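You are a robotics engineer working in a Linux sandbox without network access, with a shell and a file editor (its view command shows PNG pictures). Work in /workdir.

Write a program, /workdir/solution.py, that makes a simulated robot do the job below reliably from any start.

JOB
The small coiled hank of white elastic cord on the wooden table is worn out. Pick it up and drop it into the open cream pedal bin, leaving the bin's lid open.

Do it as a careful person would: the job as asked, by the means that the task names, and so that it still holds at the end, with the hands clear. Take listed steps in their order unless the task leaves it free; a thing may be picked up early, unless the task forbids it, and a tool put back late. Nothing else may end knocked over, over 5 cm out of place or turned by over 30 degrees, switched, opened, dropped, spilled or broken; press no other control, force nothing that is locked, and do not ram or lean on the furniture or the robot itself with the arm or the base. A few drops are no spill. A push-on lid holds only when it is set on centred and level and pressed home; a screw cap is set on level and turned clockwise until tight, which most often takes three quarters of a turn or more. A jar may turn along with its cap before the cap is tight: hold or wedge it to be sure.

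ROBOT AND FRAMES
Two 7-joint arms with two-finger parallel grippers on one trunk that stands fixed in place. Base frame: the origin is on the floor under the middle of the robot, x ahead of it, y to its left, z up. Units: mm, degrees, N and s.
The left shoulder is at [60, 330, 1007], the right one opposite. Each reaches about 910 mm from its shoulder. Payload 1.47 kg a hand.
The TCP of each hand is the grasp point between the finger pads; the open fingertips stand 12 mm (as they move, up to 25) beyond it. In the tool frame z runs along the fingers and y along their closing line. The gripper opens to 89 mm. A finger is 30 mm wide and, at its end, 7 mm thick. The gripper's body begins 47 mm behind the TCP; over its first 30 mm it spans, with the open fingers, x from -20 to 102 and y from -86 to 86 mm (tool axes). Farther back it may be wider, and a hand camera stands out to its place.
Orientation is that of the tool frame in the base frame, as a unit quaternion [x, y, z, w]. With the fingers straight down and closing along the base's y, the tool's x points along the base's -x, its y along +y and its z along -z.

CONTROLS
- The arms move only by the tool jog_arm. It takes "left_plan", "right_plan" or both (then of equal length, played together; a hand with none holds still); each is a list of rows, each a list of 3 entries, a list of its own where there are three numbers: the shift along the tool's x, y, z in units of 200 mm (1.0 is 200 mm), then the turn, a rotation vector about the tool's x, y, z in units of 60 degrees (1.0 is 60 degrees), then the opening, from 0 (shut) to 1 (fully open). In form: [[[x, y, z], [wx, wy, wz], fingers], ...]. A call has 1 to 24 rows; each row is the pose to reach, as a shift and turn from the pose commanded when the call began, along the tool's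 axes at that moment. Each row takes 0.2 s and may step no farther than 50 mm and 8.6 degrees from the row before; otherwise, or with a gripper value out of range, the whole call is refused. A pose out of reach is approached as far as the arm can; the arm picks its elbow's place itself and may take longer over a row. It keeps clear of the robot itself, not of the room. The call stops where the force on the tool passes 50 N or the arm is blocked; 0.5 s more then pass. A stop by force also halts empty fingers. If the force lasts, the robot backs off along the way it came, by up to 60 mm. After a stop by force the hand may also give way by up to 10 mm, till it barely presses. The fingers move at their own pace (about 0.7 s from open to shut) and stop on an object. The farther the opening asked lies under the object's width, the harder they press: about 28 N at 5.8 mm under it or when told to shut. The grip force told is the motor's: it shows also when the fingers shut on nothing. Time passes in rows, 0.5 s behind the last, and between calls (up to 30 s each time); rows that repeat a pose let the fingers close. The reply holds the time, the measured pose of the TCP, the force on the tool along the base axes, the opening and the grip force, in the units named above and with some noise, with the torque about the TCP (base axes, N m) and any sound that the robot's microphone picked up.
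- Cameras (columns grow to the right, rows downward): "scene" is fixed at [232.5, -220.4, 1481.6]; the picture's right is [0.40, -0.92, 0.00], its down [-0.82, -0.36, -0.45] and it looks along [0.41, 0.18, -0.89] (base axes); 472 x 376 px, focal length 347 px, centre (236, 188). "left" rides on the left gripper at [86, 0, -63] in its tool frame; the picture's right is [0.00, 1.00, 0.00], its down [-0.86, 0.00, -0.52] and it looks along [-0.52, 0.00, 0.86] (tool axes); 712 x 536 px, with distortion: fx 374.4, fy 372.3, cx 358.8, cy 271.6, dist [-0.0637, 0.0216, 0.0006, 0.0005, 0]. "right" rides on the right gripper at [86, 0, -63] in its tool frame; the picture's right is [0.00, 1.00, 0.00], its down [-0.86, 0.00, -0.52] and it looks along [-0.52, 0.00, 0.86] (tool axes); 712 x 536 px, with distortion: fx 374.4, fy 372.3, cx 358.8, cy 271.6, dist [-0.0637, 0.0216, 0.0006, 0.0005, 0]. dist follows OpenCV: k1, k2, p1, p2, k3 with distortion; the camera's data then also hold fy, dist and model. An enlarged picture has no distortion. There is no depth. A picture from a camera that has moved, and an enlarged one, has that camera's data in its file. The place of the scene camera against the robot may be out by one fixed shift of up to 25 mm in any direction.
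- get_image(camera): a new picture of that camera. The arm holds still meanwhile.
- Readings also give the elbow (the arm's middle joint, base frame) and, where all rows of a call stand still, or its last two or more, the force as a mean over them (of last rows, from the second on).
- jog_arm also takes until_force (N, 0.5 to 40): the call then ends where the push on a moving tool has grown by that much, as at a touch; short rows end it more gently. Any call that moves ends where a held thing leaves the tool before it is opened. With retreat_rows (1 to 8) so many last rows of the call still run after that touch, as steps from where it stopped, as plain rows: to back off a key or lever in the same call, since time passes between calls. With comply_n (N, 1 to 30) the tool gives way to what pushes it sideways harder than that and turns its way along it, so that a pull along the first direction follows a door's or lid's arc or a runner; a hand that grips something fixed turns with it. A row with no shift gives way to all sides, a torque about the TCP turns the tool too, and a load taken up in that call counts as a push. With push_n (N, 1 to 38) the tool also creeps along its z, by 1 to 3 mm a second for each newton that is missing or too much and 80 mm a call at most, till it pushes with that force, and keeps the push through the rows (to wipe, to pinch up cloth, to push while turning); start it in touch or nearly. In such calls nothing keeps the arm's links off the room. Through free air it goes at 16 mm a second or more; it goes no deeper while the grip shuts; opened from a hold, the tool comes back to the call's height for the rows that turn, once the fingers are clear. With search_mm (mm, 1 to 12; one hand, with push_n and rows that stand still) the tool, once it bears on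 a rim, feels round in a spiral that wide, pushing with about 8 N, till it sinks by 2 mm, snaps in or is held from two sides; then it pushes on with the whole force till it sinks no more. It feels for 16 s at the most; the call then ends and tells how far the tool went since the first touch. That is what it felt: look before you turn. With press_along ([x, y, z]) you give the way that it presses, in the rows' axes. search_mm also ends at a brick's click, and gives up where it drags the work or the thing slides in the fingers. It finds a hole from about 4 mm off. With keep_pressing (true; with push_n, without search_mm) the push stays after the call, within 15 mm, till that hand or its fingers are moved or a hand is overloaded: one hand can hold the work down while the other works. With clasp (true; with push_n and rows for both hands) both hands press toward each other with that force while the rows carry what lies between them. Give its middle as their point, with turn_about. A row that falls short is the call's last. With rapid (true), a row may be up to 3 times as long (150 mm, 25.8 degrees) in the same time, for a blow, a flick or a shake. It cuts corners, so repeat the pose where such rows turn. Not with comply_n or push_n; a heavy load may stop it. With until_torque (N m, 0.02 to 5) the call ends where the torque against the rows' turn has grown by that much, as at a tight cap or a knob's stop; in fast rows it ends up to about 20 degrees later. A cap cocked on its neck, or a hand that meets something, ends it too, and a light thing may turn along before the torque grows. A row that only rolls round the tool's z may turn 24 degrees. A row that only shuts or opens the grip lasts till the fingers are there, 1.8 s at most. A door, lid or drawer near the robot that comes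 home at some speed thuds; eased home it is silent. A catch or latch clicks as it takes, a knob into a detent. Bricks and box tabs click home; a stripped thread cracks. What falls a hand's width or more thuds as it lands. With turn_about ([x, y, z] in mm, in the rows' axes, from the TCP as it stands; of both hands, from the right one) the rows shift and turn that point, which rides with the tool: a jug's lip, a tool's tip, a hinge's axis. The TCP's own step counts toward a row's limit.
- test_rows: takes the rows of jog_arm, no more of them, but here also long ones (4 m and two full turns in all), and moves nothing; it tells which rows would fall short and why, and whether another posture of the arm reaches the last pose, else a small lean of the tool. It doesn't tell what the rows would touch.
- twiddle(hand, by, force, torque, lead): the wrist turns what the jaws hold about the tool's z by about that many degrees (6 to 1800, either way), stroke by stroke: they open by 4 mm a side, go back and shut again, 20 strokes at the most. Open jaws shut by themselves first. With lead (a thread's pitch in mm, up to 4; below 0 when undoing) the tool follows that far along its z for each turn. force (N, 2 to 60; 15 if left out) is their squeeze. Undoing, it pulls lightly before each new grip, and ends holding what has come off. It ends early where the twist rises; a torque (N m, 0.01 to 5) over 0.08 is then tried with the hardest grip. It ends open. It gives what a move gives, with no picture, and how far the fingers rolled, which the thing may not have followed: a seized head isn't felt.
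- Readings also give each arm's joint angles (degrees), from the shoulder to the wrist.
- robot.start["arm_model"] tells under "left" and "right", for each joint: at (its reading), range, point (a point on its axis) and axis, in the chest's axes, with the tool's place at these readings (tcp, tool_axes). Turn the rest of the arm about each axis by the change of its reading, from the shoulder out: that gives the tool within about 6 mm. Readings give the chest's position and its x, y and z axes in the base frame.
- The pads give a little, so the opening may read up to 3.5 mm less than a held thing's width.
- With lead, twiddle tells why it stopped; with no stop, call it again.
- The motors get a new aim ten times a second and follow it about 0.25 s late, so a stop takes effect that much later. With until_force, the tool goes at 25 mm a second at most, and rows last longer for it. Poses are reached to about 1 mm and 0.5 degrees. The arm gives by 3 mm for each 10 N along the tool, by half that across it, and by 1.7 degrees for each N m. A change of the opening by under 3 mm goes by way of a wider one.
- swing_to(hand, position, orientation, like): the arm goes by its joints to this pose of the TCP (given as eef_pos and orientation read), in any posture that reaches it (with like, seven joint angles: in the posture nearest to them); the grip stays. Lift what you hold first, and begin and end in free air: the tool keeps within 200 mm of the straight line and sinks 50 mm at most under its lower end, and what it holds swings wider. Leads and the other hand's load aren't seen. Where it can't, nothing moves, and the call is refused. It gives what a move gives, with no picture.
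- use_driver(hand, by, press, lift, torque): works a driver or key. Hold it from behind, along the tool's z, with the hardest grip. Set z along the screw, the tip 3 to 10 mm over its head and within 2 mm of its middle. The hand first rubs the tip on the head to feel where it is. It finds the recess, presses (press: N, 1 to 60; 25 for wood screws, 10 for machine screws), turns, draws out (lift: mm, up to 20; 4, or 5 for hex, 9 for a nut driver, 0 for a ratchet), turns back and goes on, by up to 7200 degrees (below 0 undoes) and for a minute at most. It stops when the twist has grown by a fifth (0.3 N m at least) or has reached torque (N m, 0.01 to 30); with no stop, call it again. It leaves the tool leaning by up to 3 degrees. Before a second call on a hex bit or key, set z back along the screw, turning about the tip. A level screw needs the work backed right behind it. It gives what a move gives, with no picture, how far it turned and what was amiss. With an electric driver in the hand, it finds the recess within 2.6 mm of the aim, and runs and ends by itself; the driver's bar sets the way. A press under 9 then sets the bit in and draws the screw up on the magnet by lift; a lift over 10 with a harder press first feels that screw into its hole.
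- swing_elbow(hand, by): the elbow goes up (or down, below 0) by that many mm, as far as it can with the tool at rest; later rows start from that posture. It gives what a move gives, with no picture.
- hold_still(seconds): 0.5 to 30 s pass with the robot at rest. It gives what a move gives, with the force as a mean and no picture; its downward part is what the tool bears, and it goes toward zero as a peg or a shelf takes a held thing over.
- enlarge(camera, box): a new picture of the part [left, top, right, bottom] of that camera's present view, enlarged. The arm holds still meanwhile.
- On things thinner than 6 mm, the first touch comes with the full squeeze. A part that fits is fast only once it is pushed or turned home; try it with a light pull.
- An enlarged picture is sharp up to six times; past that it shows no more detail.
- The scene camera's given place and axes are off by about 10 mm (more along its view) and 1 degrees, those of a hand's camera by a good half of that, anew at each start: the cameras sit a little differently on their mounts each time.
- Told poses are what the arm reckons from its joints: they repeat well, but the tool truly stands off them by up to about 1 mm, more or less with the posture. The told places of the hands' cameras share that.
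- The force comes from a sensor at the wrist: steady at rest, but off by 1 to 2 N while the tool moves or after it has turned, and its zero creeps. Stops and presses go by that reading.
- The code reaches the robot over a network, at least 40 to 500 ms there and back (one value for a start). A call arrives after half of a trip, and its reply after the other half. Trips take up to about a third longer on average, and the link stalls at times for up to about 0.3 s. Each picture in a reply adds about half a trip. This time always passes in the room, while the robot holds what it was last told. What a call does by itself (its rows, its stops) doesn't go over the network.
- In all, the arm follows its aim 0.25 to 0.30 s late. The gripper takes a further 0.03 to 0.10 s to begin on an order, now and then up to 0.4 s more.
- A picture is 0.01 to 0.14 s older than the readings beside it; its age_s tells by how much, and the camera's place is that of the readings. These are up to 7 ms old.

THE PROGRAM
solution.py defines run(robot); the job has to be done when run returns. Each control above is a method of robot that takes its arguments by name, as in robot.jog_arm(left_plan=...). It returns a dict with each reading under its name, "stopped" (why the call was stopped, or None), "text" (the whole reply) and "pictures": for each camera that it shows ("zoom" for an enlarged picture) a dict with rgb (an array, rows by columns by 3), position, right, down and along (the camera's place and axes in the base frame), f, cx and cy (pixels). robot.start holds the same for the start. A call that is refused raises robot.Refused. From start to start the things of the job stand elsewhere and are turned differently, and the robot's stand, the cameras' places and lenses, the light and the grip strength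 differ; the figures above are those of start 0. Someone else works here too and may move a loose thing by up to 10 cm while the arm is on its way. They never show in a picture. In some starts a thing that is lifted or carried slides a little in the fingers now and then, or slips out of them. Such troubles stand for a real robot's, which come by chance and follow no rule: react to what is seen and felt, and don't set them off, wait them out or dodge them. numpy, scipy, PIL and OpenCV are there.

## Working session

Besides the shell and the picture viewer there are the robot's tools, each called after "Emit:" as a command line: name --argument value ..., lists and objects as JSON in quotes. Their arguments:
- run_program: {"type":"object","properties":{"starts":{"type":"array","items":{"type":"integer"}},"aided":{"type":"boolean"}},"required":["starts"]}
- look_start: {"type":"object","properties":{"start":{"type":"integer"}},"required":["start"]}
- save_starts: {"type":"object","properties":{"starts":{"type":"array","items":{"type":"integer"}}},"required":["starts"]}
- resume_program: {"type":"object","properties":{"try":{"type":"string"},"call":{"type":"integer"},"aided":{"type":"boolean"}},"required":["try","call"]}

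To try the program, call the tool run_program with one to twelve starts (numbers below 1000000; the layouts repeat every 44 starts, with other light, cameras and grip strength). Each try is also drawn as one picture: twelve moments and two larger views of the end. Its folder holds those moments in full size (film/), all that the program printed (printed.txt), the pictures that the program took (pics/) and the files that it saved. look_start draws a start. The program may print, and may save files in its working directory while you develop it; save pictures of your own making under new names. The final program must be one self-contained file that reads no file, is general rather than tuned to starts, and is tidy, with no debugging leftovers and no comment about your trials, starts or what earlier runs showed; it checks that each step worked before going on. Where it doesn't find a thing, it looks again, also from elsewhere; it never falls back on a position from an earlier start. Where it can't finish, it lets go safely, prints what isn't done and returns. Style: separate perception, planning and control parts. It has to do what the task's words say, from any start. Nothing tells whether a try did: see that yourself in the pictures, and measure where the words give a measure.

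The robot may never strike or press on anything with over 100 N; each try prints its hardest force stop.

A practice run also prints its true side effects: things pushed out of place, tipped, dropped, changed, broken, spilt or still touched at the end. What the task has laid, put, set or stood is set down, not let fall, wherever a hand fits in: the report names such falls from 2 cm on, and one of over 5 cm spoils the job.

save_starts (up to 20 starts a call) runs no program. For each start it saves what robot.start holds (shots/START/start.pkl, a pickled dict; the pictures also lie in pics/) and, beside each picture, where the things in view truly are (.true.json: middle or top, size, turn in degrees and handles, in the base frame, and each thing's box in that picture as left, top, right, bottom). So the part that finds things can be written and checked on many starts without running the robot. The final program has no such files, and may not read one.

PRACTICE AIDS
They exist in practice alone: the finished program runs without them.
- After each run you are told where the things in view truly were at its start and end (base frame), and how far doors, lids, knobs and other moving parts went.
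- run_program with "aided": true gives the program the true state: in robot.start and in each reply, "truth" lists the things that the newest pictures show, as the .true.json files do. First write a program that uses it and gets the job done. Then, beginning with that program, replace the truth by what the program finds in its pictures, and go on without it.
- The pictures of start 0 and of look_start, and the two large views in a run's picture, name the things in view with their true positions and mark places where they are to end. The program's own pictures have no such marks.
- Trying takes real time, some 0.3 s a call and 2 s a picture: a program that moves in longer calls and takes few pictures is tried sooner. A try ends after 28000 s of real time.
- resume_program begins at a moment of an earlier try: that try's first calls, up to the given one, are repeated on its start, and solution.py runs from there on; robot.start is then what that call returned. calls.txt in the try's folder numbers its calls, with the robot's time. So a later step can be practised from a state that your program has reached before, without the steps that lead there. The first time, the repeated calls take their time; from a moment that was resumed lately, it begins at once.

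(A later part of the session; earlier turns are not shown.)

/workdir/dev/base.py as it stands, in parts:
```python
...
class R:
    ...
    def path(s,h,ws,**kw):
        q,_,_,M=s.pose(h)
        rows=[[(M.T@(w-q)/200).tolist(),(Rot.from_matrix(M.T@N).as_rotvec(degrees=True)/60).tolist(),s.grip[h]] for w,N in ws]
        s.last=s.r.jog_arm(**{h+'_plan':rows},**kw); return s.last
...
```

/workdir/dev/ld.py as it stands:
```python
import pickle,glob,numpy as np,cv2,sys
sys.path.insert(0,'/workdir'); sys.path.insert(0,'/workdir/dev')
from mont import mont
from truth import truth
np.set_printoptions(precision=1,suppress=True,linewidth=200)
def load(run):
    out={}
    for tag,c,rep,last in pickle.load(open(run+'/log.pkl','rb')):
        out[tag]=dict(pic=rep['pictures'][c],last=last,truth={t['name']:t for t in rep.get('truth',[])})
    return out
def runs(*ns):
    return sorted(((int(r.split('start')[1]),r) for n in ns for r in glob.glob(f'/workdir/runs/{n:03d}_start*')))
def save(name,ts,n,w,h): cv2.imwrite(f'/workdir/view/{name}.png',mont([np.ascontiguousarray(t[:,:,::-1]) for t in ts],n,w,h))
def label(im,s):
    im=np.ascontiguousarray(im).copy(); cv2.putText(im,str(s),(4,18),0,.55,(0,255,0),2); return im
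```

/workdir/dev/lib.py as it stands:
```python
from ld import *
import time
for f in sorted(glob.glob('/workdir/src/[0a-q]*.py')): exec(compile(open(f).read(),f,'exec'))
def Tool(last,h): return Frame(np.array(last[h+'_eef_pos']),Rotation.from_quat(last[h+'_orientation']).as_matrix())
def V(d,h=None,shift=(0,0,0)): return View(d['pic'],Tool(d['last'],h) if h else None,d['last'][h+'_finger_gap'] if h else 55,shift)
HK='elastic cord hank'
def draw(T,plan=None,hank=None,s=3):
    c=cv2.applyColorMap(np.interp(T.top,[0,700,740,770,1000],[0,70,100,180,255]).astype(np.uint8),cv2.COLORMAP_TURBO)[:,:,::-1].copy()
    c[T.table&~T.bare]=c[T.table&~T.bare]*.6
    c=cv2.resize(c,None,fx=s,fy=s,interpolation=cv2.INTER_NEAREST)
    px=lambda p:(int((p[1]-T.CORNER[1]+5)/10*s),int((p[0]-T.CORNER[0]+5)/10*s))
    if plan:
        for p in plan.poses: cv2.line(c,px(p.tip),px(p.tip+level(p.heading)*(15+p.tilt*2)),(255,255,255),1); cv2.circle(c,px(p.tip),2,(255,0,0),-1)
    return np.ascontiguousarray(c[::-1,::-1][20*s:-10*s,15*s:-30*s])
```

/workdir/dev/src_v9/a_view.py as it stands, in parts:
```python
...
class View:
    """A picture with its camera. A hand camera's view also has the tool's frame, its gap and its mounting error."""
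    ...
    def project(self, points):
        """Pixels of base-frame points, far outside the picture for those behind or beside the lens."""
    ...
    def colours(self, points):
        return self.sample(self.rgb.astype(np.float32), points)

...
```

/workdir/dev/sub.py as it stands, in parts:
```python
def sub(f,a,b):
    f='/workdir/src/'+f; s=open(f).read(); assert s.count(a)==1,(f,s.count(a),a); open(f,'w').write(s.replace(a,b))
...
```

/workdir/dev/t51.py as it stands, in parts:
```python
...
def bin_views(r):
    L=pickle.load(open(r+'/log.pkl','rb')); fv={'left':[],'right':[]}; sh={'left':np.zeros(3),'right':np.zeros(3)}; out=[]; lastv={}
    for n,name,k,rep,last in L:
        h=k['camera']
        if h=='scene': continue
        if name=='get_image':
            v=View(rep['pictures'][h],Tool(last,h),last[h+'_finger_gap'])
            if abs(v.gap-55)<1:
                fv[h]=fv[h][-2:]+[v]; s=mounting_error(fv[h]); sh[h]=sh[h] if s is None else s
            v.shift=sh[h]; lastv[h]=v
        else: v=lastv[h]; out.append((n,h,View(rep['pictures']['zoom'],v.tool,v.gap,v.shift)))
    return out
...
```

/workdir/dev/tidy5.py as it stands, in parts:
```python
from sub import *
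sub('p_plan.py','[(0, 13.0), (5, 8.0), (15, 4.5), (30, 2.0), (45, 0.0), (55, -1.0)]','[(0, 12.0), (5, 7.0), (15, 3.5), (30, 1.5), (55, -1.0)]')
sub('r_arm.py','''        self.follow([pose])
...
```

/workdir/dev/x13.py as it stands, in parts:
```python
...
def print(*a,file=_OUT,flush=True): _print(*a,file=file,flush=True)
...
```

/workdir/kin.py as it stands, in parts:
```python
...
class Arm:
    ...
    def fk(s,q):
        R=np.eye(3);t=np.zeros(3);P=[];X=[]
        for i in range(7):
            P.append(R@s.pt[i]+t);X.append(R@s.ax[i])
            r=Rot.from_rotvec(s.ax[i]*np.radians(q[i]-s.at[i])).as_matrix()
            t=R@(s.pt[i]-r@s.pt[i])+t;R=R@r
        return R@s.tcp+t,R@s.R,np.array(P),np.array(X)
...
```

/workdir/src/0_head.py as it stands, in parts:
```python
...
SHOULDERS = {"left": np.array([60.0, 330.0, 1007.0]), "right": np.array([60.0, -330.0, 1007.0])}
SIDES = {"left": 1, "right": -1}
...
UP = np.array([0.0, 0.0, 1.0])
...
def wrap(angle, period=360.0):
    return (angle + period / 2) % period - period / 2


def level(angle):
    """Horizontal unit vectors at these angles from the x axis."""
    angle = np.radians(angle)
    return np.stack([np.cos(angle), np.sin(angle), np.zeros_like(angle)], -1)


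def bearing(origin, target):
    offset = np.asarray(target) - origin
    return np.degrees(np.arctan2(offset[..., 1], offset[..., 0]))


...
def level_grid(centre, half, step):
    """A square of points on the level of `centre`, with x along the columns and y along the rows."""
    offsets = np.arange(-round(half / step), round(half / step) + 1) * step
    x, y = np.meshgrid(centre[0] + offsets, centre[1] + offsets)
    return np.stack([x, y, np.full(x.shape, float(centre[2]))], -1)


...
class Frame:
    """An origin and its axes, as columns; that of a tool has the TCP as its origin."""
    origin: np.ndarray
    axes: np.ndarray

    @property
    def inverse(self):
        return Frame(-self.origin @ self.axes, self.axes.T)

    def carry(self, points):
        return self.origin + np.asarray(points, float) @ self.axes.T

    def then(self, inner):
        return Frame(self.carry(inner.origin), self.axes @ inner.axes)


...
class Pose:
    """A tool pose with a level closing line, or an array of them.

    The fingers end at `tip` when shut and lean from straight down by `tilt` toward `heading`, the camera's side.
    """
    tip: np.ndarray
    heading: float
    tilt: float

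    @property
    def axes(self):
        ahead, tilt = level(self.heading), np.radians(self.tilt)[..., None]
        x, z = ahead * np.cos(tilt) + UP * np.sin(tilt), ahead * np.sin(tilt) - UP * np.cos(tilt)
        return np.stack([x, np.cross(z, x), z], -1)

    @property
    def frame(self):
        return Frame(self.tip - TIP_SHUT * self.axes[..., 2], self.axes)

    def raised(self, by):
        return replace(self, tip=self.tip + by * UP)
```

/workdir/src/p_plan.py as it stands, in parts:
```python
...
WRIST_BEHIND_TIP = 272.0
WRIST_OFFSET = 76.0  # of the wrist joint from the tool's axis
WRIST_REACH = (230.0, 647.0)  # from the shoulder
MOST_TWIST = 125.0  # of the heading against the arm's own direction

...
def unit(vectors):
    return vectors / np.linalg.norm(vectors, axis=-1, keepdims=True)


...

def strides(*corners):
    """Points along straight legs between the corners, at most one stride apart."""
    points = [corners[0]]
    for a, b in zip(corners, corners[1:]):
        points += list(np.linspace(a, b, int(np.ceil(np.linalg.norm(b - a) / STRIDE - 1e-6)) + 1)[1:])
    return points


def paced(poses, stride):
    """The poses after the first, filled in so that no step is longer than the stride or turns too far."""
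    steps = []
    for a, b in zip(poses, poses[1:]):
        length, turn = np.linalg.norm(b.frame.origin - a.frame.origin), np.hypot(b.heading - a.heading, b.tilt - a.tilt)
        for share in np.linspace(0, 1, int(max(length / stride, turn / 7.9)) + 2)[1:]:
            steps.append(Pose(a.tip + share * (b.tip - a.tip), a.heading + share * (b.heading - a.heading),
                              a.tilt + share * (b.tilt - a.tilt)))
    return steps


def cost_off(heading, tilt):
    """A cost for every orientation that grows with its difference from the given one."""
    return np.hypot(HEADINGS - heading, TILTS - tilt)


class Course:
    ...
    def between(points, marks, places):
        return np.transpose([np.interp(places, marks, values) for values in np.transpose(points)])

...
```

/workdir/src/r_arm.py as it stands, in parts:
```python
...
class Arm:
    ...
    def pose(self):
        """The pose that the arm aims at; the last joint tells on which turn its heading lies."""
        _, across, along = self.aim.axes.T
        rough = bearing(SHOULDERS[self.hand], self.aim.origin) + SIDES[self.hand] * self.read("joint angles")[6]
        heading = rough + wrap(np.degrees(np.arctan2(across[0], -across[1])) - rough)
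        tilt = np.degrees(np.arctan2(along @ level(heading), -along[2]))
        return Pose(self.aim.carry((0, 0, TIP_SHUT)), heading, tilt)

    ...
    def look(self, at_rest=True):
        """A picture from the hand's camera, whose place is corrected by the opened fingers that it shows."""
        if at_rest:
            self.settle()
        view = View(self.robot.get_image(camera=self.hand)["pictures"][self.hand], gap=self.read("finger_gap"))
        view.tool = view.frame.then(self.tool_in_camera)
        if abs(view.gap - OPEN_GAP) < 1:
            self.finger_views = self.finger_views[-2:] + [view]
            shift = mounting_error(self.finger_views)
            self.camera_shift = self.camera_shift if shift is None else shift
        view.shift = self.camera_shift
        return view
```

```bash
cd /workdir; for r in runs/054_*; do echo == $r; cut -c1-330 $r/res.txt | head -24; done; echo; cat dev/x13.py | head -70; for r in runs/061_* ; do echo == $r; cut -c1-200 $r/res.txt | head -14; done | head -50
```

```text
== runs/054_start101
home [690.   10.  744.7] 126.3014581273465 706.6116330771805
C0 tail top 112 carry 90 LOST turn 3.7 20.9[-31,149,229] j6 -78.3 stopped in row 15 (left hand): the held thing left the tool;
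   moved 208
1 no pick
   moved 0
2 no pick
   moved 0
3 no pick
   moved 1
4 no pick
   moved 0
5 no pick
   moved 1
6 no pick
   moved 0
7 no pick
   moved 0
8 no pick
   moved 0
9 no pick
== runs/054_start103
home [670.   50.  749.2] 140.0 671.1929677819934
0 no pick
   moved 51
C1 tail top 112 carry 90 LOST turn 3.7 22.8[10,-149,32] j6 -89.2 stopped in row 15 (left hand): the held thing left the tool;
   moved 31
C2 loop top 112 carry 90 LOST turn 4.9 23.6[-62,-200,33] j6 -93.0 stopped in row 15 (left hand): the arm was blocked; the comm
   moved 90
C3 loop top 112 carry 90 LOST turn 4.1 25.3[-11,-0,23] j6 -93.2 stopped in row 15 (left hand): the arm was blocked; the comm
   moved 10
C4 loop top 112 carry 90 LOST turn 4.0 25.6[-4,1,24] j6 -93.4 stopped in row 15 (left hand): the arm was blocked; the comm
   moved 8
C5 loop top 112 carry 90 LOST turn 4.9 26.0[-4,-1,24] j6 -93.5 stopped in row 15 (left hand): the arm was blocked (hand on 
halt the left hand can't get clear
== runs/054_start21
home [690.  100.  747.2] 190.0 670.6713054842886
0 no pick
   moved 50
C1 loop top 112 carry 90 LOST way 0.0  stopped in row 2 (left hand): the held thing left the tool; 
   moved 49
2 no pick
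   moved 4
3 no pick
   moved 29
C4 tail top 112 carry 90 OK 27.2 25.1[-4,1,24] j6 -93.7 30.8[-3,-11,6] 6.5[-2,1,6] 6.1[-1,2,5] 6.1[-0,2,4] 6.1[6,1,1] 6.1[10,2,-1] 6.1[9,2,-0] 5.7[11,2,-2] 
   moved 69
C5 loop top 112 carry 70 LOST turn 2.5 25.8[-28,40,99] j6 -34.0 stopped in row 10 (left hand): the held thing left the tool;
   moved 43
C6 tail top 112 carry 70 LOST way 0.0  stopped in row 8 (left hand): the held thing left the tool; 
   moved 88
C7 loop top 112 carry 70 LOST turn 3.3 22.0[-74,-150,231] j6 -81.2 stopped in row 14 (left hand): the held thing left the tool;
halt the hank was found neither on the table nor in the bin


# ---- experiment: tip the hank upright with one fingertip, close on its faces, carry it about
_SH=[]
def _snap(arm,tag):
    r=arm.robot.enlarge(camera=arm.hand,box=_BOX[0])
    _SH.append((tag,r['pictures']['zoom']['rgb'][::2,::2])); _LOG.clear()
_BOX=[None]
def aim_box(view):
    p=view.project(view.tool.carry((0,0,16))); _BOX[0]=[int(p[0]-96),int(p[1]-72),int(p[0]+96),int(p[1]+72)]
def rim_pose(hank,under,shift,heading=None):
    out=hank.yaw+hank.side*-49; b=bearing(SHOULDERS['left'],hank.centre)
    if heading is None: heading=b+wrap(out+90-b,180)
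    u=level(heading+90); u=u*np.sign(u@level(out)); o=hank.outline-hank.centre
    a,bb=(o@u).max(),(o@u).min(); al=o@level(heading)
    return Pose(at_height(hank.centre+u*((a+bb)/2+shift)+level(heading)*(al.max()+al.min())/2,hank.ground),heading,0.),a-bb-under,u
def _exp(robot):
    job=Job(robot); _LOG.clear()
    for arm in job.arms.values(): arm.set_gap(OPEN_GAP); arm.rise()
    job.find_bin(); place=None; hand=None; home=None; S=SHOULDERS['left']; arm=job.arms['left']; hank=None
    cases=list(CASES); np.random.default_rng(int(abs(robot.start['left_eef_pos'][0])*10)).shuffle(cases)
    try:
      for cyc in range(len(CASES)+10):
        if not cases: break
        if hank is None:
            job.hand,job.place=hand,place; hank=job.look_for_hank(); hand=job.hand
            if hank is None: break
            if place is not None: print('   far moved',(hank.centre-place)[:2])
            T=job.terrain=Terrain(job.clouds.values(),job.bin,job.table_height)
            if hand!='left': job.survey('left',hank.centre); hand='left'
        if home is None:
            d=T.depth_in(T.bare).clip(0,150)-(span(T.cells,S)-600).clip(min=0)-1e3*~T.bare; home=T.cells.reshape(-1,3)[d.argmax()]; print('home',home,d.max())
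        place=hank.centre
        if span(hank.centre,home)>80:
            c=grasp_costs('left',hank,T); k=np.unravel_index(c.argmin(),c.shape)
            above=Pose(at_height(hank.centre,hank.ground+45),HEADINGS[k],TILTS[k])
            if job.pick_up(arm,hank,above):
                arm.follow([Pose(at_height(home,above.tip[2]),above.heading,above.tilt)]); job.set_down(arm); place=home
            hank=None; continue
        case=cases[0]; P,g,u=rim_pose(hank,*case[:2])
        way=plan_travel('left',arm.pose,P.raised(45),T) or [P.raised(45)]
        arm.follow(way); hank=find_hank(arm.look(),hank.centre,40)
        if hank is None: continue
        P,g,u=rim_pose(hank,*case[:2],P.heading); arm.follow([P.raised(45)])
        ground=arm.touch_down(); v=arm.look(); aim_box(v)
        hank=ground and find_hank(v,at_height(hank.centre,ground+3.5),40)
        if hank is None: arm.follow([P.raised(45)]); continue
        cases.pop(0); place=hank.centre
        P,g,u=rim_pose(hank,*case[:2],P.heading)
        res=flip(arm,P,g,u,case,f'{cyc}')
        arm.follow([arm.pose.raised(30)]); held=arm.holds(); gap=arm.read('finger_gap'); _snap(arm,f'{cyc} up {gap:.1f}')
        flat=held and gap<10; trip=''
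        if flat:
            arm.set_gap(2); Q=replace(P,tip=at_height(home,P.tip[2]+30)); t0=arm.readings['time_s']
            for leg in range(4):
                arm.follow([replace(Q,tip=Q.tip+40*level(a)) for a in (0,120,240,0,120,240)],stride=40)
                h=arm.holds(); trip+=f' {arm.read("finger_gap"):.1f}/{arm.read("grip_force"):.0f}'; _snap(arm,f'leg {leg} {arm.read("finger_gap"):.1f}')
                if not h or arm.read('finger_gap')<3: trip+=' LOST'; break
            trip+=f' t{arm.readings["time_s"]-t0:.0f}'; P=replace(Q,tip=at_height(home,P.tip[2])); arm.follow([P.raised(30)]); place=at_height(home,place[2])
        if arm.holds(): arm.touch_down()
        arm.set_gap(OPEN_GAP); arm.follow([P.raised(45)]); 
        new=find_hank(arm.look(),place,110)
        print(cyc,case,f's{hank.side}',res,'FLAT' if flat else f'held' if held else 'none',f'{gap:.1f}',trip,'moved',new and int(span(new.centre,place)))
        hank=new
    except Halt as e: print('halt',e)
    finally: pickle.dump(_SH,open('shots.pkl','wb'))
def flip(arm,P,g,u,case,tag):
    under,shift,low,style=case
    arm.follow([P.raised(12)]); arm.set_gap(g); arm.settle(); arm.follow([P.raised(9)]); arm._jog([arm.aim]*2)
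    f0=arm.read('force')[2]; F=[]; g0=arm.read('finger_gap')
    arm._jog([P.raised(z).frame for z in (7.5,6,5,4,4)]); F.append(arm.read('force')[2]-f0)
== runs/061_start101
home [570.   20.  746.3] -6.824932455070893
1 s1 EDGE  15.1/0 LOST t2.3
2 s-1 EDGE  25.2/5 22.9/0 LOST t6.7
halt the hank was found neither on the table nor in the bin
== runs/061_start103
home [510.  310.  750.4] 150.0
0 F 0 0 2 3 -> 8.4/20 FLAT  6.5/16 4.0/0 LOST t7.5
1 s-1 EDGE  27.2/7 27.2/7 27.2/8 27.2/7 KEPT t13.6
2 s-1 EDGE  26.8/8 23.2/0 LOST t6.1
3 F 0 1 2 2 -> 9.1/13 none 3.6
4 F 0 0 2 3 -> 9.7/18 FLAT  6.8/11 6.8/11 6.8/11 6.8/12 KEPT t15.0
5 F 0 0 2 3 -> 9.7/18 FLAT  3.2/0 LOST t2.7
6 s-1 EDGE  21.7/0 LOST t3.8
7 s1 EDGE  22.8/0 LOST t3.1
8 F 0 3 5 -> 7.6/15 none 4.8
9 F -0 2 5 -> 0.0/0 none 4.0
10 F 0 2 4 -> 3.2/4 none 4.0
11 F 0 2 2 0 -> 10.4/16 FLAT  3.6/0 LOST t3.7
12 F 0 2 3 3 -> 9.7/16 FLAT  6.5/8 6.5/9 6.5/8 6.5/8 KEPT t15.1
== runs/061_start15
home [530.  380.  745.1] 136.01470508735443
0 s1 EDGE  25.2/6 22.3/0 LOST t6.6
1 F 0 1 3 2 -> 6.5/6 FLAT  6.5/6 6.5/6 3.6/0 LOST t11.1
2 F -0 0 2 0 -> 6.5/7 FLAT  3.1/0 LOST t3.8
3 F 0 2 4 -> 9.1/16 none 3.6
4 s-1 EDGE  22.1/0 LOST t3.8
5 F 0 2 3 4 -> 6.5/7 FLAT  6.5/7 6.5/7 6.5/7 6.5/7 KEPT t14.4
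6 F 1 2 3 4 -> 6.5/6 FLAT  3.6/0 LOST t3.4
7 F 0 2 3 3 -> 7.9/17 FLAT  4.1/0 LOST t3.5
8 s-1 EDGE  25.2/8 25.2/8 22.1/0 LOST t10.2
9 F 0 2 2 3 -> 8.9/14 FLAT  6.5/8 6.5/8 4.1/0 LOST t11.8
10 F 0 1 2 3 -> 6.5/5 FLAT  4.3/0 LOST t2.6
11 F -0 0 4 -> 1.9/3 none 3.6
12 F 0 2 5 -> 9.1/16 FLAT  2.9/0 LOST t2.7
== runs/061_start21
home [640.  400.  748.4] 90.13094456142484
1 s1 EDGE  26.2/0 LOST t2.1
2 s1 EDGE  22.8/0 LOST t3.6
3 F 0 0 2 0 -> 16.7/23 held 16.7
4 F 0 1 2 3 -> 6.5/6 FLAT  6.5/6 6.5/6 6.5/6 6.5/6 KEPT t13.0
5 s-1 EDGE  25.1/7 25.1/6 25.1/7 25.1/7 KEPT t12.4
6 s-1 EDGE  24.7/5 25.1/5 25.1/5 25.1/6 KEPT t13.6
7 s-1 EDGE  25.1/10 22.0/0 LOST t6.3
8 F 1 2 4 -> 9.5/18 FLAT  6.1/11 6.1/11 6.1/11 6.1/11 KEPT t14.4
9 F 0 2 2 3 -> 6.5/6 FLAT  6.5/6 4.2/0 LOST t6.3
10 s1 EDGE  28.1/7 28.1/8 28.1/8 28.1/7 KEPT t12.8
11 F 0 1 2 3 -> 6.5/7 FLAT  6.5/7 6.5/7 6.5/7 6.5/7 KEPT t13.9
12 F -0 1 2 2 -> 6.5/7 FLAT  3.4/0 LOST t3.1
13 F 0 0 2 3 -> 8.7/21 FLAT  4.2/0 LOST t2.9
```

```bash
cd /workdir
cat kin.py; python - <<'E'
import pickle,numpy as np
s=pickle.load(open('/workdir/shots/0/start.pkl','rb'))
for h in ('left','right'):
    m=s['arm_model'][h]; print(h,{k:v for k,v in m.items() if k!='joints'} if isinstance(m,dict) else m)
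    for j in m['joints']: print(j)
E
ls runs/064_start160/film
```

```text
import numpy as np, pickle
from scipy.spatial.transform import Rotation as Rot
class Arm:
    def __init__(s,start,hand):
        m=start['arm_model'][hand]
        A=np.array(start['chest axes']).T; o=np.array(start['chest position'])
        s.at=np.array(m['at']); s.rng=np.array(m['range'])
        s.pt=np.array(m['point'])@A.T+o; s.ax=np.array(m['axis'])@A.T; s.ax/=np.linalg.norm(s.ax,axis=1)[:,None]
        s.tcp=A@np.array(m['tcp'])+o; s.R=Rot.from_matrix(A@np.array(m['tool_axes']).T).as_matrix()
    def fk(s,q):
        R=np.eye(3);t=np.zeros(3);P=[];X=[]
        for i in range(7):
            P.append(R@s.pt[i]+t);X.append(R@s.ax[i])
            r=Rot.from_rotvec(s.ax[i]*np.radians(q[i]-s.at[i])).as_matrix()
            t=R@(s.pt[i]-r@s.pt[i])+t;R=R@r
        return R@s.tcp+t,R@s.R,np.array(P),np.array(X)
if __name__=='__main__':
    np.set_printoptions(precision=2,suppress=True)
    for i in (0,1,5):
      st=pickle.load(open(f'shots/{i}/start.pkl','rb'))
      for h in ('left','right'):
        a=Arm(st,h); p,R,P,X=a.fk(np.zeros(7)); print(h,p,'\n',R,'\n',np.hstack([P,X]))
        if i>0: break
    for i in range(30):
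        st=pickle.load(open(f'shots/{i}/start.pkl','rb')); print(i,st['left_joint angles'],st['right_joint angles'],st['left_orientation'],st['right_orientation'])
left {'at': [-13.31, 17.45, 25.99, 101.32, -8.48, 63.15, -164.5], 'range': [[-175.0, 175.0], [-116.0, 118.0], [-175.0, 175.0], [-3.0, 181.0], [-175.0, 175.0], [-95.0, 178.0], [-175.0, 175.0]], 'point': [[60.0, 330.0, 0.0], [60.0, 330.0, 0.0], [145.5, 350.2, 279.5], [194.6, 338.2, 265.4], [525.5, 258.5, 179.1], [525.5, 258.5, 179.1], [598.8, 238.2, 82.1]], 'axis': [[0.0, 0.0, -1.0], [-0.2303, 0.9731, 0.0], [-0.2918, -0.0691, -0.954], [0.1998, 0.971, -0.1314], [-0.8599, 0.238, 0.4515], [0.2669, 0.9637, 0.0002], [-0.0002, -0.0001, 1.0]], 'slides': [False, False, False, False, False, False, False], 'tcp': [598.8, 238.2, -67.7], 'tool_axes': [[-1.0, -0.0004, -0.0002], [-0.0004, 1.0, 0.0001], [0.0002, 0.0001, -1.0]]}
00_0s.png
01_13s.png
02_19s.png
03_32s.png
04_42s.png
05_52s.png
06_65s.png
07_76s.png
08_87s.png
09_98s.png
10_111s.png
11_122s.pngTraceback (most recent call last):
  File "<stdin>", line 5, in <module>
KeyError: 'joints'
```

View /workdir/runs/064_start160/film.png

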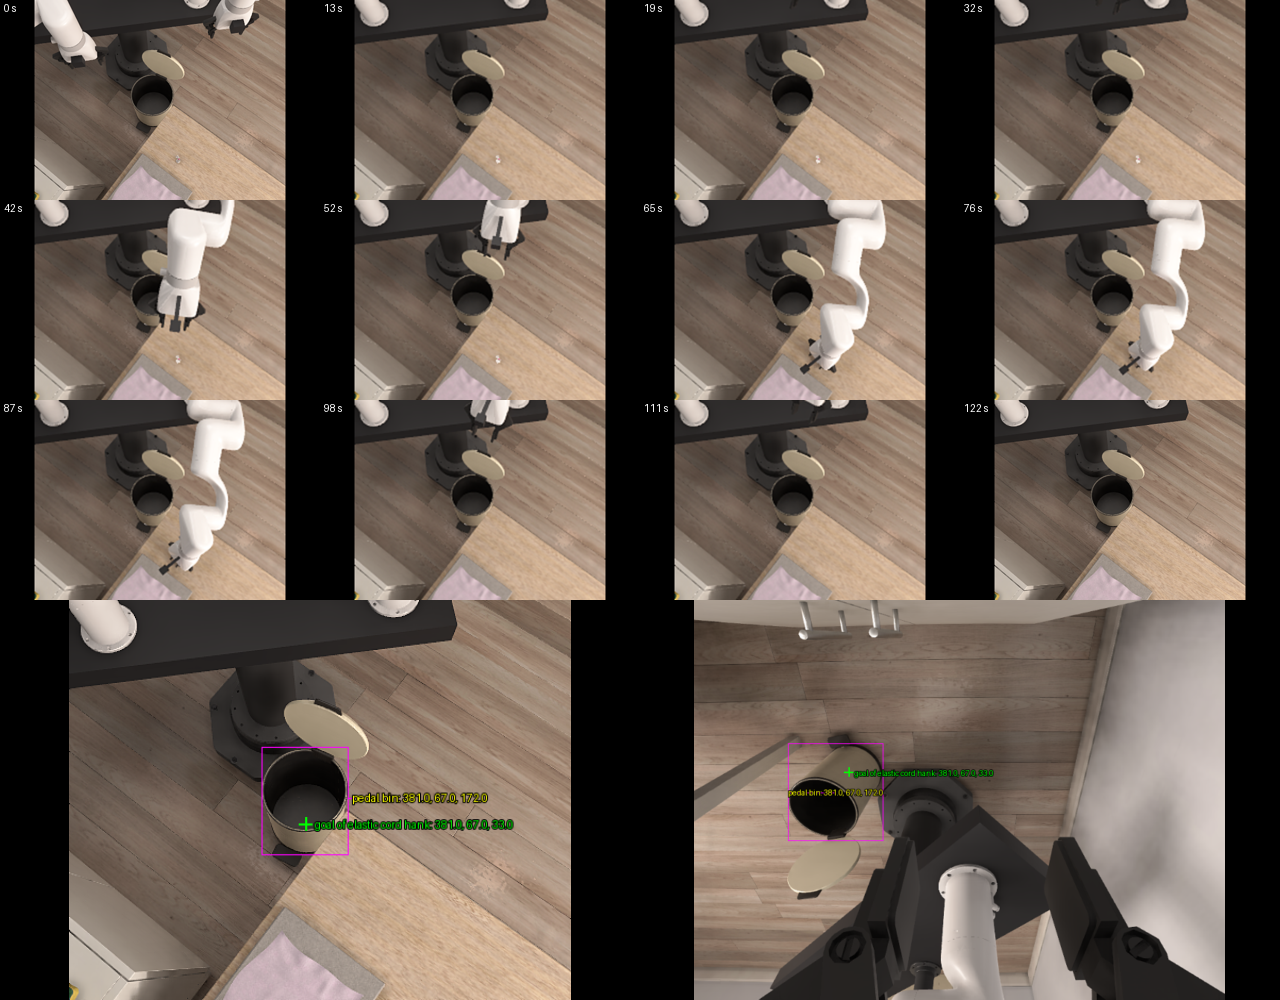

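```bash
cd /workdir; rm -rf dev/src_v10; cp -r src dev/src_v10; cd dev; cat > t61.py <<'E'
# the robot's own beam in stereo points; finger shape
from lib import *
r=dict(runs(64))[160]; L=pickle.load(open(r+'/log.pkl','rb'))
L=[x for x in L if len(x)==5]
def view(x):
    n,name,k,rep,last=x; h=k['camera']; return View(rep['pictures'][h],Tool(last,h),last[h+'_finger_gap'])
sc=[x for x in L if x[2].get('camera')=='scene' and x[1]=='get_image'][0]; v=View(sc[3]['pictures']['scene'])
g=level_grid(np.array([450.,0,740]),700,2.); im=v.colours(g).astype(np.uint8)
for x in range(0,1100,100): cv2.line(im,((x+250)//2,0),((x+250)//2,700),(0,255,0),1); cv2.putText(im,str(x),((x+250)//2,12),0,.4,(255,255,0),1)
im2=cv2.imread('/workdir/runs/064_start160/film/06_65s.png')[:,:,::-1]
hv=[x for x in L if x[2].get('camera')=='left' and x[1]=='get_image']
import pickle as pk
s0=pk.load(open('/workdir/shots/0/start.pkl','rb')); w=View(s0['pictures']['left']); T=Tool(s0,'left'); im3=w.rgb.copy()
for z in (12,0,-12,-24,-36):
    p=w.project(T.carry([(-15,44.5,z),(15,44.5,z)])).astype(int); cv2.line(im3,tuple(map(int,p[0])),tuple(map(int,p[1])),(0,255,0),1); cv2.putText(im3,str(z),tuple(map(int,p[1])),0,.4,(255,255,0),1)
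im3=(255*(im3/255.)**.6).astype(np.uint8)
save('beam',[im,im3],2,712,600)
E
python t61.py
```

```text
(no output)
```

View /workdir/view/beam.png

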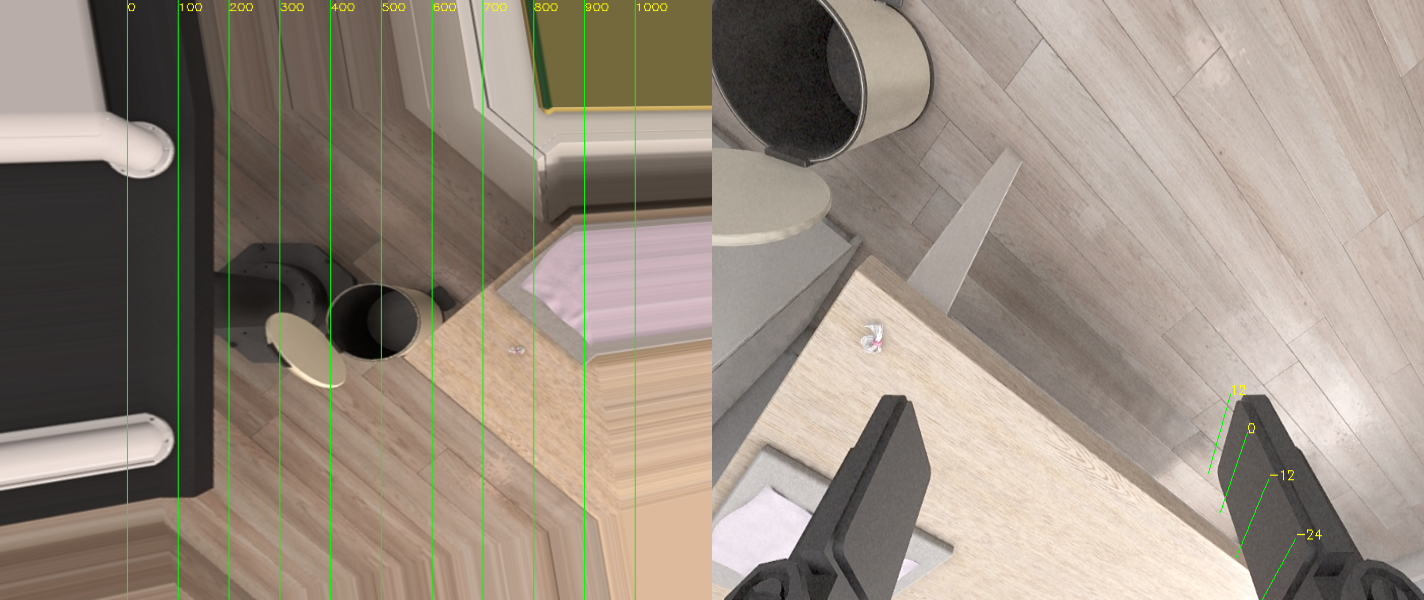

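```bash
cd /workdir; cat > /tmp/e2.py <<'E'
import sys; sys.path.insert(0,'/workdir/dev')
from sub import *
between('0_head.py','    """A tool pose with a level closing line','    @property\n    def frame','''    """A tool pose, or an array of them.

    The fingers end at `tip` when shut and lean from straight down by `tilt` toward `heading`. Without a `roll` about
    their own direction they close along a level line and the camera is on the side of the heading.
    """
    tip: np.ndarray
    heading: float
    tilt: float
    roll: float = 0.0

    @property
    def axes(self):
        ahead, tilt, roll = level(self.heading), np.radians(self.tilt)[..., None], np.radians(self.roll)
        x, z = ahead * np.cos(tilt) + UP * np.sin(tilt), ahead * np.sin(tilt) - UP * np.cos(tilt)
        x = x * np.cos(roll) + np.cross(z, x) * np.sin(roll)
        return np.stack([x, np.cross(z, x), z], -1)

''')
between('p_plan.py','def paced(','def cost_off','''def paced(poses, stride):
    """The poses after the first, filled in so that no step is longer than the stride or turns too far."""
    steps = []
    for a, b in zip(poses, poses[1:]):
        angles = np.array([(pose.heading, pose.tilt, pose.roll) for pose in (a, b)])
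        length, turn = np.linalg.norm(b.frame.origin - a.frame.origin), np.linalg.norm(angles[1] - angles[0])
        for share in np.linspace(0, 1, int(max(length / stride, turn / 7.9)) + 2)[1:]:
            steps.append(Pose(a.tip + share * (b.tip - a.tip), *(angles[0] + share * (angles[1] - angles[0]))))
    return steps


''')
sub('p_plan.py','''def strides(*corners):''','''def forearm_axis(hand, wrist):
    """The direction in which the forearm runs to the wrist joint when the elbow is up."""
    offset = wrist - SHOULDERS[hand]
    length = np.linalg.norm(offset, axis=-1, keepdims=True)
    bend = np.arccos(((FOREARM ** 2 + length ** 2 - UPPER_ARM ** 2) / (2 * FOREARM * length)).clip(-1, 1))
    pitch = np.arcsin(offset[..., 2:] / length) - bend - np.radians(FOREARM_CRANK)
    return level(bearing(SHOULDERS[hand], wrist)) * np.cos(pitch) + UP * np.sin(pitch)


def level_wrist(hand, pose):
    """The wrist joint of an arm whose hand points level, with the forearm coming down on it from above."""
    along = pose.axes[..., 2]
    behind = pose.tip - WRIST_BEHIND_TIP * along
    wrist = behind + WRIST_OFFSET * UP
    for _ in range(3):
        wrist = behind + WRIST_OFFSET * np.cross(unit(np.cross(forearm_axis(hand, wrist), along)), along)
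    return wrist


def strides(*corners):''')
sub('p_plan.py','MOST_TWIST = 125.0','UPPER_ARM, FOREARM = 297.7, 351.2\nFOREARM_CRANK = 12.75  # its last part runs this much steeper than the line from the elbow\nMOST_TWIST = 125.0')
E
python /tmp/e2.py; cd dev; cat > t62.py <<'E'
from lib import *
import kin
from scipy.optimize import least_squares
st=pickle.load(open('/workdir/shots/0/start.pkl','rb'))
def ik(h,P,q0):
    A=kin.Arm(st,h); F=P.frame
    def res(q):
        p,R,_,_=A.fk(q); return np.r_[p-F.origin,Rotation.from_matrix(R.T@F.axes).as_rotvec()*300,q[2]*5]
    s=least_squares(res,q0); q=s.x; q[[4,6]]=wrap(q[[4,6]]); return q,s.cost,A.fk(q)[2]
if __name__=='__main__':
  for h in ('right','left'):
    s=SIDES[h]
    for tip,hd,roll in (((690,-50*s,865),-60*s,90),((690,-50*s,865),-60*s,-90),((690,-50*s,865),10*s,90),((450,100*s,500),-60*s,90),((450,100*s,500),-60*s,180),((550,100*s,1075),-50*s,90)):
        P=Pose(np.array(tip,float),hd,90,roll); W=level_wrist(h,P); a=bearing(SHOULDERS[h],W)
        best=min((ik(h,P,[-s*a,20,0,100,j5,70,j7]) for j5 in (-130,130) for j7 in (-90,90)),key=lambda r:r[1]+1e3*(r[0][5]<0))
        print(h,tip,hd,roll,'alpha',round(hd-a),'q',best[0].round(),round(best[1]),'W err',(best[2][5]-W).round(),'elbow',best[2][3].round())
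E
python t62.py
```

```text
right (690, 50, 865) 60 90 alpha 41 q [ 19.  44.   0. 103. 134.  66. -67.] 0 W err [-0. -0.  0.] elbow [ 290. -252. 1180.]
right (690, 50, 865) 60 -90 alpha 41 q [ 19.  44.   0. 103. 134.  66. 113.] 0 W err [-0. -0.  0.] elbow [ 290. -252. 1180.]
right (690, 50, 865) -10 90 alpha -57 q [  48.   50.    0.   93. -117.   71. -122.] 0 W err [-0.  0.  0.] elbow [ 234. -140. 1157.]
right (450, -100, 500) 60 90 alpha 63 q [  -3.   96.    0.   99.  116.   97. -104.] 0 W err [-0. -0. -0.] elbow [ 346. -346.  925.]
right (450, -100, 500) 60 180 alpha 63 q [ -3.  96.   0.  99. 116.  97. -14.] 0 W err [-0. -0.  0.] elbow [ 346. -346.  925.]
right (550, -100, 1075) 50 90 alpha 40 q [ 10. -15.  -0. 146. 128.  55. -54.] 0 W err [ 0. -0.  0.] elbow [  37. -334. 1304.]
left (690, -50, 865) -60 90 alpha -41 q [ 19.  44.   0. 103. 134.  66. 113.] 0 W err [0. 0. 0.] elbow [ 290.  252. 1180.]
left (690, -50, 865) -60 -90 alpha -41 q [ 19.  44.   0. 103. 134.  66. -67.] 0 W err [-0.  0.  0.] elbow [ 290.  252. 1180.]
left (690, -50, 865) 10 90 alpha 57 q [  48.   50.   -0.   93. -117.   71.   58.] 0 W err [-0. -0.  0.] elbow [ 234.  140. 1156.]
left (450, 100, 500) -60 90 alpha -63 q [ -3.  96.   0.  99. 116.  97.  76.] 0 W err [-0.  0.  0.] elbow [346. 346. 925.]
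left (450, 100, 500) -60 180 alpha -63 q [ -3.  96.   0.  99. 116.  97. -14.] 0 W err [-0.  0.  0.] elbow [346. 346. 925.]
left (550, 100, 1075) -50 90 alpha -40 q [ 10. -15.   0. 146. 128.  55. 126.] 0 W err [0. 0. 0.] elbow [  37.  334. 1304.]
```

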